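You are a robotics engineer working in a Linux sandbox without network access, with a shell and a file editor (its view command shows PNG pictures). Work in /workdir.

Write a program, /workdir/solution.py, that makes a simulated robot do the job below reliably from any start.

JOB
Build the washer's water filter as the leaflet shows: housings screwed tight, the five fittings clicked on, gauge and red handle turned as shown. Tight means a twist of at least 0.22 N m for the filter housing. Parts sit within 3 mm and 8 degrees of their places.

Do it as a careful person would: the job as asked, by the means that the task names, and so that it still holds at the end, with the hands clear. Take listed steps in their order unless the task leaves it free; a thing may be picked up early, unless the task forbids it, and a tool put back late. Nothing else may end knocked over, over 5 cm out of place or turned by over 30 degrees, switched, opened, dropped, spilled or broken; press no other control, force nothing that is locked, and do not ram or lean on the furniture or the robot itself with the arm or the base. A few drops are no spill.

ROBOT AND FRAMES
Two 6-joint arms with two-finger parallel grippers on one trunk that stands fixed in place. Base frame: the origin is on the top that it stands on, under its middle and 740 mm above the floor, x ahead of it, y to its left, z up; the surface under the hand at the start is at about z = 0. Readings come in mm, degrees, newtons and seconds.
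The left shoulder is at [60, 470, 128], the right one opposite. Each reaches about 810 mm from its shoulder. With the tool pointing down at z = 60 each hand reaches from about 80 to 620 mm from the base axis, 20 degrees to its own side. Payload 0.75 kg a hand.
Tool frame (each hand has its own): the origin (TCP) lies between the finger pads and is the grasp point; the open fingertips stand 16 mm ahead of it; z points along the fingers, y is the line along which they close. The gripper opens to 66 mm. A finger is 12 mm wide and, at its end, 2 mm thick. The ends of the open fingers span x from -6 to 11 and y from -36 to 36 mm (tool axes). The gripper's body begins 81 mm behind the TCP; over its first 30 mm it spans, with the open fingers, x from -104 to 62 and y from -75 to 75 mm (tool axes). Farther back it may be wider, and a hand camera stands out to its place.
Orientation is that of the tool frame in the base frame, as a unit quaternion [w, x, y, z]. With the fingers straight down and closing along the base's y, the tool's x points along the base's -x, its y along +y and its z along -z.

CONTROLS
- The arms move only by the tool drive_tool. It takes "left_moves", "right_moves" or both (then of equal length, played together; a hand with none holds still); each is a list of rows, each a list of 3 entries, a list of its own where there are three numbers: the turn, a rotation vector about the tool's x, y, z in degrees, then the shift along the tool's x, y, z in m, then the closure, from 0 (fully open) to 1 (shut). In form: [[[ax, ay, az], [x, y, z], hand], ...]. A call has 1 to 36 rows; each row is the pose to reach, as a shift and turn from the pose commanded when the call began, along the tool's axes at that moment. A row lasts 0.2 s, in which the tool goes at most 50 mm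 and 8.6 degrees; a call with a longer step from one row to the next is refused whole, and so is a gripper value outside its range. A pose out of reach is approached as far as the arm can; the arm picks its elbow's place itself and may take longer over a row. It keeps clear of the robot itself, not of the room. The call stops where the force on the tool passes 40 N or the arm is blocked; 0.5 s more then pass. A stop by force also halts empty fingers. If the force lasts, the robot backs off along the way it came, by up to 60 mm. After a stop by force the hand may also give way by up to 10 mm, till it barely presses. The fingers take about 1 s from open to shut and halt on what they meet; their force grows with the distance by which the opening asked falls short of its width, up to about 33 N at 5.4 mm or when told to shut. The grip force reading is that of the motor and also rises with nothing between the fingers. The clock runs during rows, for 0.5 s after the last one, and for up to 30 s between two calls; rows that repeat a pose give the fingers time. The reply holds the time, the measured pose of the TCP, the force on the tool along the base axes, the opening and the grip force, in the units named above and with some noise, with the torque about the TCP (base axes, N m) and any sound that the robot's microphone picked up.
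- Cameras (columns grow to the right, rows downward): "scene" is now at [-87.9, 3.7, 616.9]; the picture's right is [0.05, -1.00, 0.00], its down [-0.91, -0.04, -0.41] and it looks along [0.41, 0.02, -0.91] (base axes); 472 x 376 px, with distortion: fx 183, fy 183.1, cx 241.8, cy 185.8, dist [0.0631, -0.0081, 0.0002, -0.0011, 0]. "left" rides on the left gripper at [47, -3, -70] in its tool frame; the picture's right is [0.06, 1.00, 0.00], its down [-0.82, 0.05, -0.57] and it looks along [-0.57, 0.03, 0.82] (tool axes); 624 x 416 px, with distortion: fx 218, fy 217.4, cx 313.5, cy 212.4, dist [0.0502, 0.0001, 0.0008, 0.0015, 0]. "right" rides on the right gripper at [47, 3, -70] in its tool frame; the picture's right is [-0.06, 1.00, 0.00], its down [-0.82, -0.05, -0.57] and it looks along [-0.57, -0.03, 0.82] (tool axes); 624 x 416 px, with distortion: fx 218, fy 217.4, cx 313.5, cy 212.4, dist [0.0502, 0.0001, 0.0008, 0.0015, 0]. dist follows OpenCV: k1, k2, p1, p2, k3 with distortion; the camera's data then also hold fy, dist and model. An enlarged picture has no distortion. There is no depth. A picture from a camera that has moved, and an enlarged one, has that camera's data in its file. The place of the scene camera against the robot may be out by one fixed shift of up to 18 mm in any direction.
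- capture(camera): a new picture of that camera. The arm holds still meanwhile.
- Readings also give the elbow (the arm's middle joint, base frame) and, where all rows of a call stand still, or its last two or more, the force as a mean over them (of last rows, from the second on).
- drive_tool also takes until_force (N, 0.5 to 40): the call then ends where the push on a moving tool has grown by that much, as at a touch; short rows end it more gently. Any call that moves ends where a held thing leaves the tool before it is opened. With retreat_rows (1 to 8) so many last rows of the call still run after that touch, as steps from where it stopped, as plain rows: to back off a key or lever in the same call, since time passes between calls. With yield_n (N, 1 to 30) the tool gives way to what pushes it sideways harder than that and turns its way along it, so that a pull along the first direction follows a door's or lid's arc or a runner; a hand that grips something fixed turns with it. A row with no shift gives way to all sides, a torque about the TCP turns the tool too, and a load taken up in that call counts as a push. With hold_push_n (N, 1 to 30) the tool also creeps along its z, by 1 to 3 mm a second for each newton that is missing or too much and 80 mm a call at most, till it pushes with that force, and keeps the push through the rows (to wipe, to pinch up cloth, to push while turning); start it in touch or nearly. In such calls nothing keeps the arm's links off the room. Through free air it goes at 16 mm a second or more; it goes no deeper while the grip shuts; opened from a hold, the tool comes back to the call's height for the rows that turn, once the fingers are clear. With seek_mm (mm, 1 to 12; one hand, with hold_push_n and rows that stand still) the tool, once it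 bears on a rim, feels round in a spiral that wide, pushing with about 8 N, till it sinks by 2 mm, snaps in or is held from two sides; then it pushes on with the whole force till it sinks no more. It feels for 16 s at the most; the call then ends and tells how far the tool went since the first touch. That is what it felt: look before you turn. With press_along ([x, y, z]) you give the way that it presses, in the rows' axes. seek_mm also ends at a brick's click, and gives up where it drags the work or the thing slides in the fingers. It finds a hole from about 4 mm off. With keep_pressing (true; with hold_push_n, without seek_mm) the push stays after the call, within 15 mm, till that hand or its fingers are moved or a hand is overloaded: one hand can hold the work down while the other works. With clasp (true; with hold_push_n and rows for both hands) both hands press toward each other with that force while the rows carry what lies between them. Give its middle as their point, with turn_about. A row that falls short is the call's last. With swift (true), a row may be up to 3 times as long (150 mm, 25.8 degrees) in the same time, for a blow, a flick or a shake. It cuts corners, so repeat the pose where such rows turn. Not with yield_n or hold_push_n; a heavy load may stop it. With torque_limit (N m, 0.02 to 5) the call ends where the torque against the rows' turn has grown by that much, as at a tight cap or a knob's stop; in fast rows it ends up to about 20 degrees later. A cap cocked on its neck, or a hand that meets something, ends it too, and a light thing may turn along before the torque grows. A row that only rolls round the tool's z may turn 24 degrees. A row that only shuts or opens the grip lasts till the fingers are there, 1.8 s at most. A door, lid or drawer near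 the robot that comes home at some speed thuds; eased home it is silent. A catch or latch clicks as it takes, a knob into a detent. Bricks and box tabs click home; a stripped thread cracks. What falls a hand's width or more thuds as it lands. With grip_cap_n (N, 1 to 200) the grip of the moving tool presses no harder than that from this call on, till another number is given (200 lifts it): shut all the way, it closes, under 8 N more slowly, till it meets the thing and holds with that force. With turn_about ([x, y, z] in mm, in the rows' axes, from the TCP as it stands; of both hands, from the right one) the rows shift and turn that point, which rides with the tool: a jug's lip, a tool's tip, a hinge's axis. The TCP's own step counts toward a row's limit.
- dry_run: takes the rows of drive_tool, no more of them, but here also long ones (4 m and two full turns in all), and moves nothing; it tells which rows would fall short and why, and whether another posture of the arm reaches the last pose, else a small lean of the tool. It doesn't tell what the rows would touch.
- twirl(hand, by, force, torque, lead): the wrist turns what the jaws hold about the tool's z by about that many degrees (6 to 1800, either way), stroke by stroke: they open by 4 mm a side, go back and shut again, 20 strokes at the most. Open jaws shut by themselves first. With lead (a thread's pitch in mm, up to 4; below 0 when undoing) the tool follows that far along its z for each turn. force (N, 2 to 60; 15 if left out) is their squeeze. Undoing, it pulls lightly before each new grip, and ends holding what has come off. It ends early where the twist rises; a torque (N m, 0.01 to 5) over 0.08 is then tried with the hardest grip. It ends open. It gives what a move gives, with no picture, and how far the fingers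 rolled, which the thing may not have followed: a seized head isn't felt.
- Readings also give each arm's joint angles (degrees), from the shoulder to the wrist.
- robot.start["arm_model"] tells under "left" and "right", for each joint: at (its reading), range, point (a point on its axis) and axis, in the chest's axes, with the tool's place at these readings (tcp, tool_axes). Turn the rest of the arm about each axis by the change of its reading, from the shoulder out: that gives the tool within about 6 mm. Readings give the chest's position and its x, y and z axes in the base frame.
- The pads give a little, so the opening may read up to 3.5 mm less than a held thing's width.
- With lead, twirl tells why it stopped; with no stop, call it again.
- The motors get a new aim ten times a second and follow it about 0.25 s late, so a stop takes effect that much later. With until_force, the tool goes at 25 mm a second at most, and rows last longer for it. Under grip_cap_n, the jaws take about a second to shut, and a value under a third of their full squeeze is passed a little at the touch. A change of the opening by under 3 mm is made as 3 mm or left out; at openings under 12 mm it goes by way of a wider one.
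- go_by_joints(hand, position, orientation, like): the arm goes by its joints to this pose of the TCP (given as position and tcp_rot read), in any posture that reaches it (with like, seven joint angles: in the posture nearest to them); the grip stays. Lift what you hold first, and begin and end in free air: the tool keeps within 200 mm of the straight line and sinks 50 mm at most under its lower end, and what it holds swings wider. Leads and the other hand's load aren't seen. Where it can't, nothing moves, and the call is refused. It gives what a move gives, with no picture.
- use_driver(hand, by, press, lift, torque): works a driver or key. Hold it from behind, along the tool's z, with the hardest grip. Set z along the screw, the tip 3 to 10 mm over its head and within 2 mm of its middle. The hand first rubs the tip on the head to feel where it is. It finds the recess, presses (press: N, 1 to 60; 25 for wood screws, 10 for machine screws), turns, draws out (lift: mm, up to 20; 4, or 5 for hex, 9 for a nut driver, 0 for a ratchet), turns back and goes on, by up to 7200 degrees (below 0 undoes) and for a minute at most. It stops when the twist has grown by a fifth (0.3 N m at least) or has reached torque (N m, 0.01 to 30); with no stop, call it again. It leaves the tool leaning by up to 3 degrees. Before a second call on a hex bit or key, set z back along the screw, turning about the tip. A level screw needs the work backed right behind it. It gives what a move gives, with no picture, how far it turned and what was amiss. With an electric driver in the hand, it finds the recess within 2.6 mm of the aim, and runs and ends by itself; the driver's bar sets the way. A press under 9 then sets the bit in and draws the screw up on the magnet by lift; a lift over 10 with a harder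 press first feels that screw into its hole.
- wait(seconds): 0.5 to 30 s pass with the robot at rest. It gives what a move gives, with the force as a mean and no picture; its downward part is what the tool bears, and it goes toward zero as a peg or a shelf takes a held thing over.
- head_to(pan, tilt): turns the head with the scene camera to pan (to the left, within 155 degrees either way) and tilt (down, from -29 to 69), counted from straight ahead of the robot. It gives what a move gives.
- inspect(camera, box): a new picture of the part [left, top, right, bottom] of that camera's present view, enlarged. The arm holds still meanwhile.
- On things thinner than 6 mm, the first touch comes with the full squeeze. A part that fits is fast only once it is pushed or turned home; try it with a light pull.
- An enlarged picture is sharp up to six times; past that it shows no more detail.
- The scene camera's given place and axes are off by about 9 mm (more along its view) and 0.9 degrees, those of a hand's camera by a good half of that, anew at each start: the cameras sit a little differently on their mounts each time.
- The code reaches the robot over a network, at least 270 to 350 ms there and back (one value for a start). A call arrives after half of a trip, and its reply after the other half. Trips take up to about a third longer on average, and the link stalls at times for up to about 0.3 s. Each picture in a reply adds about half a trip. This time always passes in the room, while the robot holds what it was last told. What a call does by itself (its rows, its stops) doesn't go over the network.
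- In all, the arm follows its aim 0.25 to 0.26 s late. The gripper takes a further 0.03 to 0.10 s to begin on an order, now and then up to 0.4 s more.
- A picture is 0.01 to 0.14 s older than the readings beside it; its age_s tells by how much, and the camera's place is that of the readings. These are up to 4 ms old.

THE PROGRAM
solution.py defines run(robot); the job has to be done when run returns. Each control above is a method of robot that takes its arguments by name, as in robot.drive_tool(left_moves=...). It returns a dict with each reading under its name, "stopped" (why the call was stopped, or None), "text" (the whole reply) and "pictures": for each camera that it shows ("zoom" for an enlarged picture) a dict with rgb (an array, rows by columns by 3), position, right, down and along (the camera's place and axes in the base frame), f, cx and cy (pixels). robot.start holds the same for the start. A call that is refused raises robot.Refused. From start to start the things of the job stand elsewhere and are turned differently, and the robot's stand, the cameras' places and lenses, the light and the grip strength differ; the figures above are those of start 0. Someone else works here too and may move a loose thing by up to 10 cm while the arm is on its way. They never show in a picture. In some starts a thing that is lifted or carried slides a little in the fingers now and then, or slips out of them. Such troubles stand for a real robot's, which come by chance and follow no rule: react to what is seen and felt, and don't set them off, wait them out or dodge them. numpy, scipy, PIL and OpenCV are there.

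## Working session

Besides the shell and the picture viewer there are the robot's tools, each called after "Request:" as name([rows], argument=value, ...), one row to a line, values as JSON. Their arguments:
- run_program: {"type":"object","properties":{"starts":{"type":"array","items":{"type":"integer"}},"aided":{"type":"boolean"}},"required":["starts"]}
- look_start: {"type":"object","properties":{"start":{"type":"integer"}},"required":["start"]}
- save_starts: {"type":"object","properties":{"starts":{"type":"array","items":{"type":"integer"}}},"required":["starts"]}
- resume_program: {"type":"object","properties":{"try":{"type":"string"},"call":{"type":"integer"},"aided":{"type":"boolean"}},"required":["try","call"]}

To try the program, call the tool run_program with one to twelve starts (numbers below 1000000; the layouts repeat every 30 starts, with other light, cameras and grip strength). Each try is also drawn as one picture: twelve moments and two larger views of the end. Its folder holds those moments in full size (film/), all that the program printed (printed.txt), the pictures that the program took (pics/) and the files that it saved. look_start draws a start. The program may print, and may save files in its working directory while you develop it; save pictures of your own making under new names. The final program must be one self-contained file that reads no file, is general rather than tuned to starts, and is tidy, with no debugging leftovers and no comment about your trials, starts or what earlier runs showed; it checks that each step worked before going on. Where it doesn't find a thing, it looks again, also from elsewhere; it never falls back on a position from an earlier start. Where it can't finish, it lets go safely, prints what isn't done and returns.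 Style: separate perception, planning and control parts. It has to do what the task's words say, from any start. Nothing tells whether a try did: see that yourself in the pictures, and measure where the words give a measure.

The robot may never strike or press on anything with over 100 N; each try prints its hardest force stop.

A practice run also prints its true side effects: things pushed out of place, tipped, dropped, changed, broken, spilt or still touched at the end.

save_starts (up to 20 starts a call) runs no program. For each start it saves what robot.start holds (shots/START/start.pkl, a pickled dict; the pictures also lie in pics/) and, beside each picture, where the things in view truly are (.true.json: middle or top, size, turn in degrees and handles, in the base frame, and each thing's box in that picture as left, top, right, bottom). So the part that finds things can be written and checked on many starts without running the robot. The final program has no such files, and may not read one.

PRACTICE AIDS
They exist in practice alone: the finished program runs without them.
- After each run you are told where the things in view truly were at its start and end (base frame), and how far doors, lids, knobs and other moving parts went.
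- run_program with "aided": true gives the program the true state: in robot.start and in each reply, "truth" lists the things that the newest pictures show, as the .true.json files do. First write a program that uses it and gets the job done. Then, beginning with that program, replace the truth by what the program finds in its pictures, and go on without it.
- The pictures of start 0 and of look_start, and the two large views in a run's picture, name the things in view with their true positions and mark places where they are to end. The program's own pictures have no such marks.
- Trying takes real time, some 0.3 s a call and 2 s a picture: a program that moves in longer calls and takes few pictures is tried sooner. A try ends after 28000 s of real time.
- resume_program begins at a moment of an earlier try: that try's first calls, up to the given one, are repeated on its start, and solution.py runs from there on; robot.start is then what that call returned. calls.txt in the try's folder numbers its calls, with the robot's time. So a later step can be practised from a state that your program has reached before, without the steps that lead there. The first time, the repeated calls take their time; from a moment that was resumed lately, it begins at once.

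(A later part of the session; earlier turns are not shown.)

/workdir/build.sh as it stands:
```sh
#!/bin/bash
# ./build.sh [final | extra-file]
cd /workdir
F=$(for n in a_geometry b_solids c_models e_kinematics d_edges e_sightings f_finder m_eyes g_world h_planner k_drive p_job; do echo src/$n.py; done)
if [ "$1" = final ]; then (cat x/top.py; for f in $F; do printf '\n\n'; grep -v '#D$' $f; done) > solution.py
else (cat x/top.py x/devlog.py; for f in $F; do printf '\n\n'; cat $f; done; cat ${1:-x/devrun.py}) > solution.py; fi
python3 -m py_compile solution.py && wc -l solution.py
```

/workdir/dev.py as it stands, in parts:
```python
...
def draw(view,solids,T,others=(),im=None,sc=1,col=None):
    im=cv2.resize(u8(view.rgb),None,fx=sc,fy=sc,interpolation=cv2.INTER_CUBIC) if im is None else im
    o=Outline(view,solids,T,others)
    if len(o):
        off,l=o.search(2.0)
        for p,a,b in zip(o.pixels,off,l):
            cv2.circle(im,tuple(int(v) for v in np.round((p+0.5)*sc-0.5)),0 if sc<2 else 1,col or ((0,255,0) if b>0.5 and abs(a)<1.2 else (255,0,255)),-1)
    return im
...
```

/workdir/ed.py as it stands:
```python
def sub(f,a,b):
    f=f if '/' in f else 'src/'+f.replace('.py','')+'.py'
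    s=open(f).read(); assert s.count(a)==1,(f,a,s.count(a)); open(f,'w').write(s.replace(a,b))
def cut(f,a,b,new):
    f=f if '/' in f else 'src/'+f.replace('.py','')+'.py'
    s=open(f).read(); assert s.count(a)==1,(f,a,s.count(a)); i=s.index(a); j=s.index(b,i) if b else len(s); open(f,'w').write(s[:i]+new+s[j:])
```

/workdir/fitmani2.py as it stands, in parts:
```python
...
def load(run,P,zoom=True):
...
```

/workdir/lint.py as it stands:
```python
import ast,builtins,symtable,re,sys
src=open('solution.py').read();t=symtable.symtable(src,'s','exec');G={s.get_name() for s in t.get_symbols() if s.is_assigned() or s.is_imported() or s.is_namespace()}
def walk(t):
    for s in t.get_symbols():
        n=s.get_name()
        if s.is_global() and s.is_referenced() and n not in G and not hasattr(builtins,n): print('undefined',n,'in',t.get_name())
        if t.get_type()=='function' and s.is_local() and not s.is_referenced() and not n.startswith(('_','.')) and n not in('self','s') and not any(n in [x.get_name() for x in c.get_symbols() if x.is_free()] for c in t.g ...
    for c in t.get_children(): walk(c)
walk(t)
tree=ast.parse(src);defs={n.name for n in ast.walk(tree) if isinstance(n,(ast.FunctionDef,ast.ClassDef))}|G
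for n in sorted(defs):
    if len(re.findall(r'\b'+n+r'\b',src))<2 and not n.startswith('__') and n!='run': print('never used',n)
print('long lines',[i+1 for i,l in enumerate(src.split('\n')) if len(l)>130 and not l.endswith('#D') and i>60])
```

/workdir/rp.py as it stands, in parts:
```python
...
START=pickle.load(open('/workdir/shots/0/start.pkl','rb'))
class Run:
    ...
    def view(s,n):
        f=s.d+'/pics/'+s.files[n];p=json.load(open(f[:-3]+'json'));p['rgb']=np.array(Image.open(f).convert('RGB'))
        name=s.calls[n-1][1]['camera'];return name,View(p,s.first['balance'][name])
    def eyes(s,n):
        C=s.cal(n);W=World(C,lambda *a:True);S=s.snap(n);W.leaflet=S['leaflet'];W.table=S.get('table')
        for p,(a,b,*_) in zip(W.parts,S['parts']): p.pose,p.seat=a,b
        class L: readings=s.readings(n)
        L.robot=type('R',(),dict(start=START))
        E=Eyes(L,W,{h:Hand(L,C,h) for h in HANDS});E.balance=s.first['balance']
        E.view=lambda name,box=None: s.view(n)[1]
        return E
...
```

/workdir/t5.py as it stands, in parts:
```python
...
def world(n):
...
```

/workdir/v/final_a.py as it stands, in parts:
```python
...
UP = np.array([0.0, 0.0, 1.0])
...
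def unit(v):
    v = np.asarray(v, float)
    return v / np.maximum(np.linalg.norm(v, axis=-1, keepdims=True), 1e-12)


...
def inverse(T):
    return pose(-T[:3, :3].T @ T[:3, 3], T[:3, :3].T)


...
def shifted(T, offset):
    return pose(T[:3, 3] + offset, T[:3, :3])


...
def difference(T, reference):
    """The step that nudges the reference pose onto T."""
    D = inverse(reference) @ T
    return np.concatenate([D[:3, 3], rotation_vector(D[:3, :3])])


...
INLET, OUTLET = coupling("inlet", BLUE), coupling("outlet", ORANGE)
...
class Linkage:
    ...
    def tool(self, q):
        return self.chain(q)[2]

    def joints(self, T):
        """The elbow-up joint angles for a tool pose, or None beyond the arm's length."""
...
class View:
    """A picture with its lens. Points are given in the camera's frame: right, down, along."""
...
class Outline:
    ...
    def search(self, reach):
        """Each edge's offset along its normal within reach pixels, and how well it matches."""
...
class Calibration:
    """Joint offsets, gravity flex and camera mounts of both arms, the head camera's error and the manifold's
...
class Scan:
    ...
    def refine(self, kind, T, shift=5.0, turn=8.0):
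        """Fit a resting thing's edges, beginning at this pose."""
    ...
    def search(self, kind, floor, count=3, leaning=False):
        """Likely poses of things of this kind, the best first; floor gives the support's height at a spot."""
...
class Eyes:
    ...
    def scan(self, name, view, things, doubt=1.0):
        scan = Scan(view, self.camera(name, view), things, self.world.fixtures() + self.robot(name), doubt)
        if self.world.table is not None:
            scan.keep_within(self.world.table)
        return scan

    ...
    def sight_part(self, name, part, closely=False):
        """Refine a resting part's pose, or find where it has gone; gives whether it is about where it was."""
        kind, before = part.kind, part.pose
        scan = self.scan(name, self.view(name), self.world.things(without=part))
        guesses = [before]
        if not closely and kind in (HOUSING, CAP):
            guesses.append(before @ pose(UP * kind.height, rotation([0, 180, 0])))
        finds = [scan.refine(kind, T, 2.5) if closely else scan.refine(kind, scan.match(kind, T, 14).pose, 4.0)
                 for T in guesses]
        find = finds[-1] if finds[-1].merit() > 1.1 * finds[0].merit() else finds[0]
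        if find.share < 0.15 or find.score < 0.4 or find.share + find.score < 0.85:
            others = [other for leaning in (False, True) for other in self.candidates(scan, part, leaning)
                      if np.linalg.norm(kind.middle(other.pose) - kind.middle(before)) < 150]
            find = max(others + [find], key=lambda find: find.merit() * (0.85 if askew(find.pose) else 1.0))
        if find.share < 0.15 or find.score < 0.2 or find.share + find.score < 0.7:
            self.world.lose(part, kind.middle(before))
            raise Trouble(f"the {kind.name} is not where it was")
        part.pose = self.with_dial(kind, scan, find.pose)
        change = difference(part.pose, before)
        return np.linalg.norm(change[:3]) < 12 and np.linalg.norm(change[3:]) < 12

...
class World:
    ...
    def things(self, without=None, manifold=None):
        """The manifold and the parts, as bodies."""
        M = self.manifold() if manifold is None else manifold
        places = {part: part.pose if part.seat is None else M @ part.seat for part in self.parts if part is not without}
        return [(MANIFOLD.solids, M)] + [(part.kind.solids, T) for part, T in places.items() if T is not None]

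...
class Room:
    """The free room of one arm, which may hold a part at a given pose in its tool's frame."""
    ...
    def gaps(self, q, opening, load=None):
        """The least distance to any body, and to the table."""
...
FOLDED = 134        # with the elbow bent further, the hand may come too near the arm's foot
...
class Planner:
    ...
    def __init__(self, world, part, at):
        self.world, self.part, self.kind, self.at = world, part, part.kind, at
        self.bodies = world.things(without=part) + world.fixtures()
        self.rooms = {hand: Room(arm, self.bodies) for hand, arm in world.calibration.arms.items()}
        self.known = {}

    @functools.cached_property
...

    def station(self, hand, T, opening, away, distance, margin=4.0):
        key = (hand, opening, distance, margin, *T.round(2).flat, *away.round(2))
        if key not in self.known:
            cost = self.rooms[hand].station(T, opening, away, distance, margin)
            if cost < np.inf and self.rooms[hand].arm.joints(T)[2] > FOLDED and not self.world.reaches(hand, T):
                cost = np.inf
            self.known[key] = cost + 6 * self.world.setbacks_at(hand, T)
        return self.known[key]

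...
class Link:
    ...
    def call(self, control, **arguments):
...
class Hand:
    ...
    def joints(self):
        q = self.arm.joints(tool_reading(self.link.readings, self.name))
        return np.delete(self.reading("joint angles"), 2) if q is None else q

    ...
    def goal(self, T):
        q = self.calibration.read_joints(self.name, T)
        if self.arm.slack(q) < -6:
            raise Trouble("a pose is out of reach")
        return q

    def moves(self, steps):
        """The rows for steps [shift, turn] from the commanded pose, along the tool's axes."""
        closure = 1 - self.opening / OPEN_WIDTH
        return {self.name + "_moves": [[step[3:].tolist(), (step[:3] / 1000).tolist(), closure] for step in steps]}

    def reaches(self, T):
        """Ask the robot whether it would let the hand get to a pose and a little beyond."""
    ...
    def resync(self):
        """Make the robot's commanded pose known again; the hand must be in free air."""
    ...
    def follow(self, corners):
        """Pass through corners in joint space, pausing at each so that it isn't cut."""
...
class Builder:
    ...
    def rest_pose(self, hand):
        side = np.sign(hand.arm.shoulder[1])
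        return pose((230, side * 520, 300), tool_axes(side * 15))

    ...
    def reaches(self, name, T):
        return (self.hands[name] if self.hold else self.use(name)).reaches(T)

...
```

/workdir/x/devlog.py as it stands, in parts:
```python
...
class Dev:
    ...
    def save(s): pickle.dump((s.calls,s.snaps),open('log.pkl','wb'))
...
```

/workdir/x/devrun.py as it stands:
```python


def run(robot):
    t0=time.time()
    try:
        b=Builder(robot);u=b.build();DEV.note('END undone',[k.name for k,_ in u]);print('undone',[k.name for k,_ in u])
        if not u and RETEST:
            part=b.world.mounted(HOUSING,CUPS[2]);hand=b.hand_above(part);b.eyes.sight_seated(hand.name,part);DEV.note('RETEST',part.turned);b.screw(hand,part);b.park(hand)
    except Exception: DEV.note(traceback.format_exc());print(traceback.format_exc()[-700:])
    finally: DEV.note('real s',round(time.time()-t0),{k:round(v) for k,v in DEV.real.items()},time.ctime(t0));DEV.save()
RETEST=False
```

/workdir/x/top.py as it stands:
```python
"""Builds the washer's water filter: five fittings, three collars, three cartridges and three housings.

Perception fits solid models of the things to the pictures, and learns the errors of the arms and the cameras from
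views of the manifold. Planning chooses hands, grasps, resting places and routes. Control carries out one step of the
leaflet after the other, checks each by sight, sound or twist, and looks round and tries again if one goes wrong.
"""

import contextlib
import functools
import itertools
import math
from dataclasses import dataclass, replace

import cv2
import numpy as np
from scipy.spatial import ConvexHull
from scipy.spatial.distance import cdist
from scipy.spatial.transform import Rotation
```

```bash
cd /workdir && python3 - <<'E'
import glob,re
# all close looks (second 'part' line after a move) with their share and score
rows=[]
for f in sorted(glob.glob('runs/02[134]_*/log.txt')):
    k=9
    for l in open(f):
        if ' move ' in l: k=0;what=l.split('move')[1].split('cost')[0].strip()
        if '    part [' in l:
            k+=1
            if k==2:
                m=re.search(r'\((\d+), (\S+), (\S+)\)\] \[(.*?)\]',l)
                rows.append((float(m[2])+float(m[3]),float(m[2]),float(m[3]),f[5:-8],l.split()[0],what,m[4],l.split('err')[-1].strip()))
print(len(rows))
for r in sorted(rows)[:16]: print(*r[1:])
E
python3 - <<'E'
from rp import *
R=Run('024_start46');n=665
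E_=R.eyes(n);name,v=R.view(n)
part=[p for p in E_.world.parts if p.kind is OUTLET][0]
_,v0=R.view(662);E0=R.eyes(662);p0=[p for p in E0.world.parts if p.kind is OUTLET][0];E0.sight_part(name,p0)
sc=E_.scan(name,v,E_.world.things(without=part));f=sc.refine(OUTLET,p0.pose,2.5);print(f.area,f.share,f.score)
im=draw(v,OUTLET.solids,inverse(sc.camera)@f.pose,sc.bodies,sc=3)
Image.fromarray(im[150:800,550:1350]).save('v/a.png')
E
```

```text
852
0.35 0.34 024_start46 665 outlet coupling right lean -42  0.13  0.69 -0.04  0.    0.04 -0.   [ 5.5 -1.8 -2.1] tilt 90/90
0.25 0.46 021_start14 318 outlet coupling right lean -42  0.17  0.24 -0.54 -0.04 -0.04  0.   [ 2.3 -0.1 -0.2] tilt 90/90
0.28 0.43 023_start30 442 outlet coupling right lean -42 -0.    0.4  -0.21 -0.11 -0.05  0.   [-3.1 -1.4 -0.4] tilt 90/90
0.23 0.53 024_start45 540 valve handle left lean 0  0.45  0.06 -0.55  0.21 -0.11 -0.67 [ 9.  -1.1 -0.8] tilt 0/0
0.31 0.45 024_start44 563 outlet coupling right lean -42 -0.31  0.29 -0.17 -0.06 -0.1  -0.   [ 2.7 -0.5 -0.8] tilt 90/89
0.28 0.51 021_start15 597 outlet coupling right lean -42  0.03 -0.16 -0.35 -0.19 -0.01  0.   [ 5.8  1.7 -2.5] tilt 90/89
0.37 0.42 021_start8 251 valve handle right lean 0  0.22  0.37 -0.1  -0.03 -0.06  0.58 [0.7 0.3 1.3] tilt 0/0
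0.29 0.53 021_start17 54 inlet coupling right lean -42 -0.11 -0.18 -0.25  0.01 -0.13  0.   [ 6.  -1.2 -1. ] tilt 90/90
0.3 0.52 024_start60 428 outlet coupling right lean -42  0.26  0.35  0.18 -0.18 -0.08  0.   [-0.8 -1.9 -1.4] tilt 90/90
0.4 0.42 021_start9 633 pressure gauge right lean 132 -0.67 -0.46  1.13 -0.06  0.08  0.06 [-0.8 10.1 -0.2] tilt 180/179
0.43 0.39 023_start34 1362 outlet coupling right lean -42  0.3   0.16  0.28 -0.04  0.1  -0.   [2.1 1.8 0.2] tilt 90/90
0.43 0.41 024_start38 262 valve handle right lean 0 -0.19  0.37  1.   -0.08 -0.04 -0.47 [1.4 0.5 1.2] tilt 0/0
0.44 0.4 021_start16 627 outlet coupling right lean -42  0.76  0.26 -0.24  0.12 -0.2   0.   [ 4.9 -3.6 -3.2] tilt 90/90
0.45 0.4 023_start32 199 valve handle right lean 0 -0.89  0.84  1.33 -0.19 -0.04  0.94 [-4.2  2.6 -0.2] tilt 0/0
0.35 0.51 024_start47 54 inlet coupling right lean -42  0.05  0.33 -0.29  0.1  -0.14  0.   [ 5.7 -0.8 -0.1] tilt 90/90
0.37 0.49 024_start47 163 valve handle right lean 0  0.36  0.05 -0.5   0.07 -0.12 -0.81 [ 3.2  0.2 -0.3] tilt 0/0
    part [(492, 0.53, 0.61)] [ 2.9  -0.33 -1.07  0.22 -0.39 -0.  ] 
242.0513072652912 0.3515922821383911 0.34107605029139343
```

View /workdir/v/a.png

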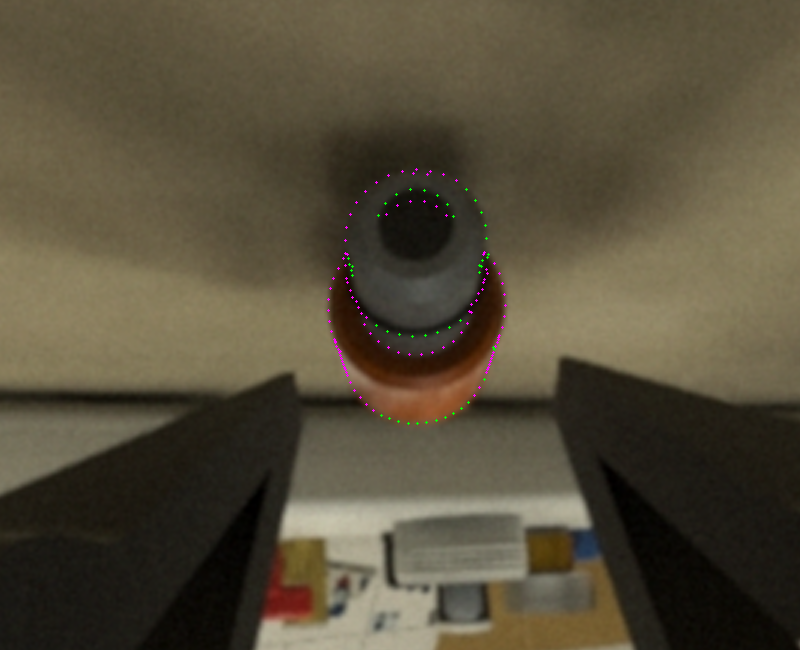

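```bash
cd /workdir && python3 - <<'E'
import glob,re,numpy as np
gone=[]
for f in sorted(glob.glob('runs/02[0134]_*/log.txt')):
    L=open(f).read().split('\n')
    for i,l in enumerate(L):
        if '    part [' in l and i+1<len(L) and 'searched' in L[i+1]:
            ms=re.findall(r'\((-?\d+), (\S+), (\S+)\)',l);e=re.search(r'err \[(.*?)\]',l)
            d=[float(x) for x in re.search(r'\[(.*?)\]',L[i+1])[1].split()]
            if np.linalg.norm(d[:3])>15 or 'TROUBLE' in L[i+2]: gone.append((max(float(a)+float(b) for _,a,b in ms),ms,round(np.linalg.norm(d[:3])),f[5:-8],l.split()[0]))
print(len(gone))
for g in sorted(gone,reverse=True)[:10]: print(round(g[0],2),*g[1:])
E
```

```text
22
0.96 [('1195', '0.68', '0.28')] 0 020_start9 315
0.69 [('242', '0.35', '0.34')] 1 024_start46 665
0.66 [('796', '0.18', '0.48'), ('660', '0.14', '0.31')] 3 021_start9 1282
0.61 [('1022', '0.54', '0.07')] 26 023_start37 263
0.61 [('760', '0.46', '0.15')] 25 024_start46 517
0.49 [('464', '0.3', '0.19')] 8 021_start9 665
0.48 [('202', '0.16', '0.32')] 47 021_start9 365
0.35 [('132', '0.12', '0.23')] 32 020_start11 294
0.34 [('16', '0.01', '0.33')] 13 021_start9 388
0.32 [('-132', '-0.02', '0.1'), ('105', '0.02', '0.3')] 110 020_start6 1510
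```

```bash
cd /workdir && python3 - <<'E'
from rp import *
C=Calibration(START);Ts=[]
for n in (392,423,452):
    p=json.load(open(f'runs/025_start25/pics/{n}_right.json'));p['rgb']=np.zeros((416,624,3),np.uint8)
    Ts.append((View(p).stated@inverse(C.nominal['right'])).round(5).tolist())
open('x/reachtest.py','w').write(f'''
def run(robot):
    b=Builder(robot)
    for hand in b.hands.values():
        hand.resync();hand.follow([hand.goal(b.rest_pose(hand))])
    hand=b.hands['right']
    for T in {Ts}:
        T=np.array(T);away=unit(UP-T[2,1]*T[:3,1])
        for opening in (66,37):
            hand.opening=opening
            print(opening,[(d,round(Room(hand.arm,b.world.stand).gaps(hand.arm.joints(shifted(T,d*away)),37)[0],1),hand.reaches(shifted(T,d*away))) for d in (8,0,-5,-10,-14,-18)])
        print(b.link.call('dry_run',**hand.moves([difference(shifted(T,-14*away),hand.arm.tool(hand.command))]))['text'][:260])
''')
E
./build.sh x/reachtest.py
```

```text
2361 solution.py
```

Request:
run_program(starts=[25], aided=true)

```text
start 25: the program ran to its end; ended at 18 s after 43 calls; force stops 0; side effects: none; picture: runs/026_start25/film.png
truly, at the start (base frame, mm): filter manifold middle [304.0, 133.0, 34.0], turned -90.0 degrees; sealing collar middle [152.0, 249.0, 5.0], turned -6.0 degrees; sediment cartridge middle [467.0, 169.0, 46.0], turned 128.0 degrees; sealing collar middle [481.0, 379.0, 5.0], turned 2.0 degrees; carbon cartridge middle [377.0, -117.0, 46.0], turned -92.0 degrees; sealing collar middle [405.0, 500.0, 5.0], turned 13.0 degrees; resin cartridge middle [465.0, -256.0, 46.0], turned -99.0 degrees; filter housing middle [453.0, 54.0, 27.0], turned -159.0 degrees; filter housing middle [503.0, 238.0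, 27.0], turned 1.0 degrees; filter housing middle [213.0, 545.0, 27.0], turned 77.0 degrees; inlet coupling middle [476.0, -126.0, 13.0], turned -9.0 degrees; outlet coupling middle [208.0, -179.0, 13.0], turned 19.0 degrees; valve handle middle [174.0, 96.0, 12.0], turned -164.0 degrees; bleed cap middle [105.0, -35.0, 10.0], turned 85.0 degrees; pressure gauge middle [98.0, -259.0, 17.0], turned -6.0 degrees
truly, at the end (base frame, mm): filter manifold middle [304.0, 133.0, 34.0], turned -90.0 degrees; sealing collar middle [152.0, 249.0, 5.0], turned -6.0 degrees; sediment cartridge middle [467.0, 169.0, 46.0], turned 128.0 degrees; sealing collar middle [481.0, 379.0, 5.0], turned 2.0 degrees; carbon cartridge middle [377.0, -117.0, 46.0], turned -92.0 degrees; sealing collar middle [405.0, 500.0, 5.0], turned 13.0 degrees; resin cartridge middle [465.0, -256.0, 46.0], turned -99.0 degrees; filter housing middle [453.0, 54.0, 27.0], turned -159.0 degrees; filter housing middle [503.0, 238.0, 27.0], turned 1.0 degrees; filter housing middle [213.0, 545.0, 27.0], turned 77.0 degrees; inlet coupling middle [476.0, -126.0, 13.0], turned -9.0 degrees; outlet coupling middle [208.0, -179.0, 13.0], turned 19.0 degrees; valve handle middle [174.0, 96.0, 12.0], turned -164.0 degrees; bleed cap middle [105.0, -35.0, 10.0], turned 85.0 degrees; pressure gauge middle [98.0, -259.0, 17.0], turned -6.0 degrees
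66 [(8, np.float64(7.4), True), (0, np.float64(7.3), True), (-5, np.float64(7.3), True), (-10, np.float64(7.2), False), (-14, np.float64(7.2), False), (-18, np.float64(7.2), False)]
37 [(8, np.float64(7.4), True), (0, np.float64(7.3), True), (-5, np.float64(7.3), True), (-10, np.float64(7.2), False), (-14, np.float64(7.2), False), (-18, np.float64(7.2), False)]
every row is in reach
66 [(8, np.float64(11.5), False), (0, np.float64(11.5), False), (-5, np.float64(11.5), False), (-10, np.float64(11.5), False), (-14, np.float64(11.5), False), (-18, np.float64(11.5), False)]
37 [(8, np.float64(11.5), False), (0, np.float64(11.5), False), (-5, np.float64(11.5), False), (-10, np.float64(11.5), False), (-14, np.float64(11.5), False), (-18, np.float64(11.5), False)]
every row is in reach
66 [(8, np.float64(6.7), True), (0, np.float64(6.7), True), (-5, np.float64(6.7), True), (-10, np.float64(6.7), True), (-14, np.float64(6.7), True), (-18, np.float64(6.7), True)]
37 [(8, np.float64(6.7), True), (0, np.float64(6.7), True), (-5, np.float64(6.7), True), (-10, np.float64(6.7), True), (-14, np.float64(6.7), True), (-18, np.float64(6.7), True)]
every row is in reach
```

```bash
cd /workdir && python3 - <<'E'
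from ed import *
sub('h_planner',"""        self.rooms = {hand: Room(arm, self.bodies) for hand, arm in world.calibration.arms.items()}
""","""        self.rooms = {hand: Room(arm, self.bodies) for hand, arm in world.calibration.arms.items()}
        self.bare_rooms = {hand: Room(arm, world.stand) for hand, arm in world.calibration.arms.items()}
""")
sub('h_planner',"""    def station(self, hand, T, opening, away, distance, margin=4.0):
""",'''    def cramped(self, hand, T, opening):
        """Whether the hand comes so near the robot itself that the robot has to be asked."""
        room = self.bare_rooms[hand]
        q = room.arm.joints(T)
        return q[2] > FOLDED or room.gaps(q, opening)[0] < 20

    def station(self, hand, T, opening, away, distance, margin=4.0):
''')
sub('h_planner',"self.rooms[hand].arm.joints(T)[2] > FOLDED and not","self.cramped(hand, T, opening) and not")
sub('m_eyes',"find.score < 0.2 or find.share + find.score < 0.7:","find.score < 0.2 or find.share + find.score < (0.55 if closely else 0.7):")
E
diff -r src src_b025; ./build.sh; python3 lint.py | grep -v unused
```

```text
diff -r src/h_planner.py src_b025/h_planner.py
104d103
<         self.bare_rooms = {hand: Room(arm, world.stand) for hand, arm in world.calibration.arms.items()}
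111,116d109
<     def cramped(self, hand, T, opening):
<         """Whether the hand comes so near the robot itself that the robot has to be asked."""
<         room = self.bare_rooms[hand]
<         q = room.arm.joints(T)
<         return q[2] > FOLDED or room.gaps(q, opening)[0] < 20
< 
121c114
<             if cost < np.inf and self.cramped(hand, T, opening) and not self.world.reaches(hand, T):
---
>             if cost < np.inf and self.rooms[hand].arm.joints(T)[2] > FOLDED and not self.world.reaches(hand, T):
diff -r src/m_eyes.py src_b025/m_eyes.py
162c162
<         if find.share < 0.15 or find.score < 0.2 or find.share + find.score < (0.55 if closely else 0.7):
---
>         if find.share < 0.15 or find.score < 0.2 or find.share + find.score < 0.7:
2367 solution.py
long lines [62, 2364]
```

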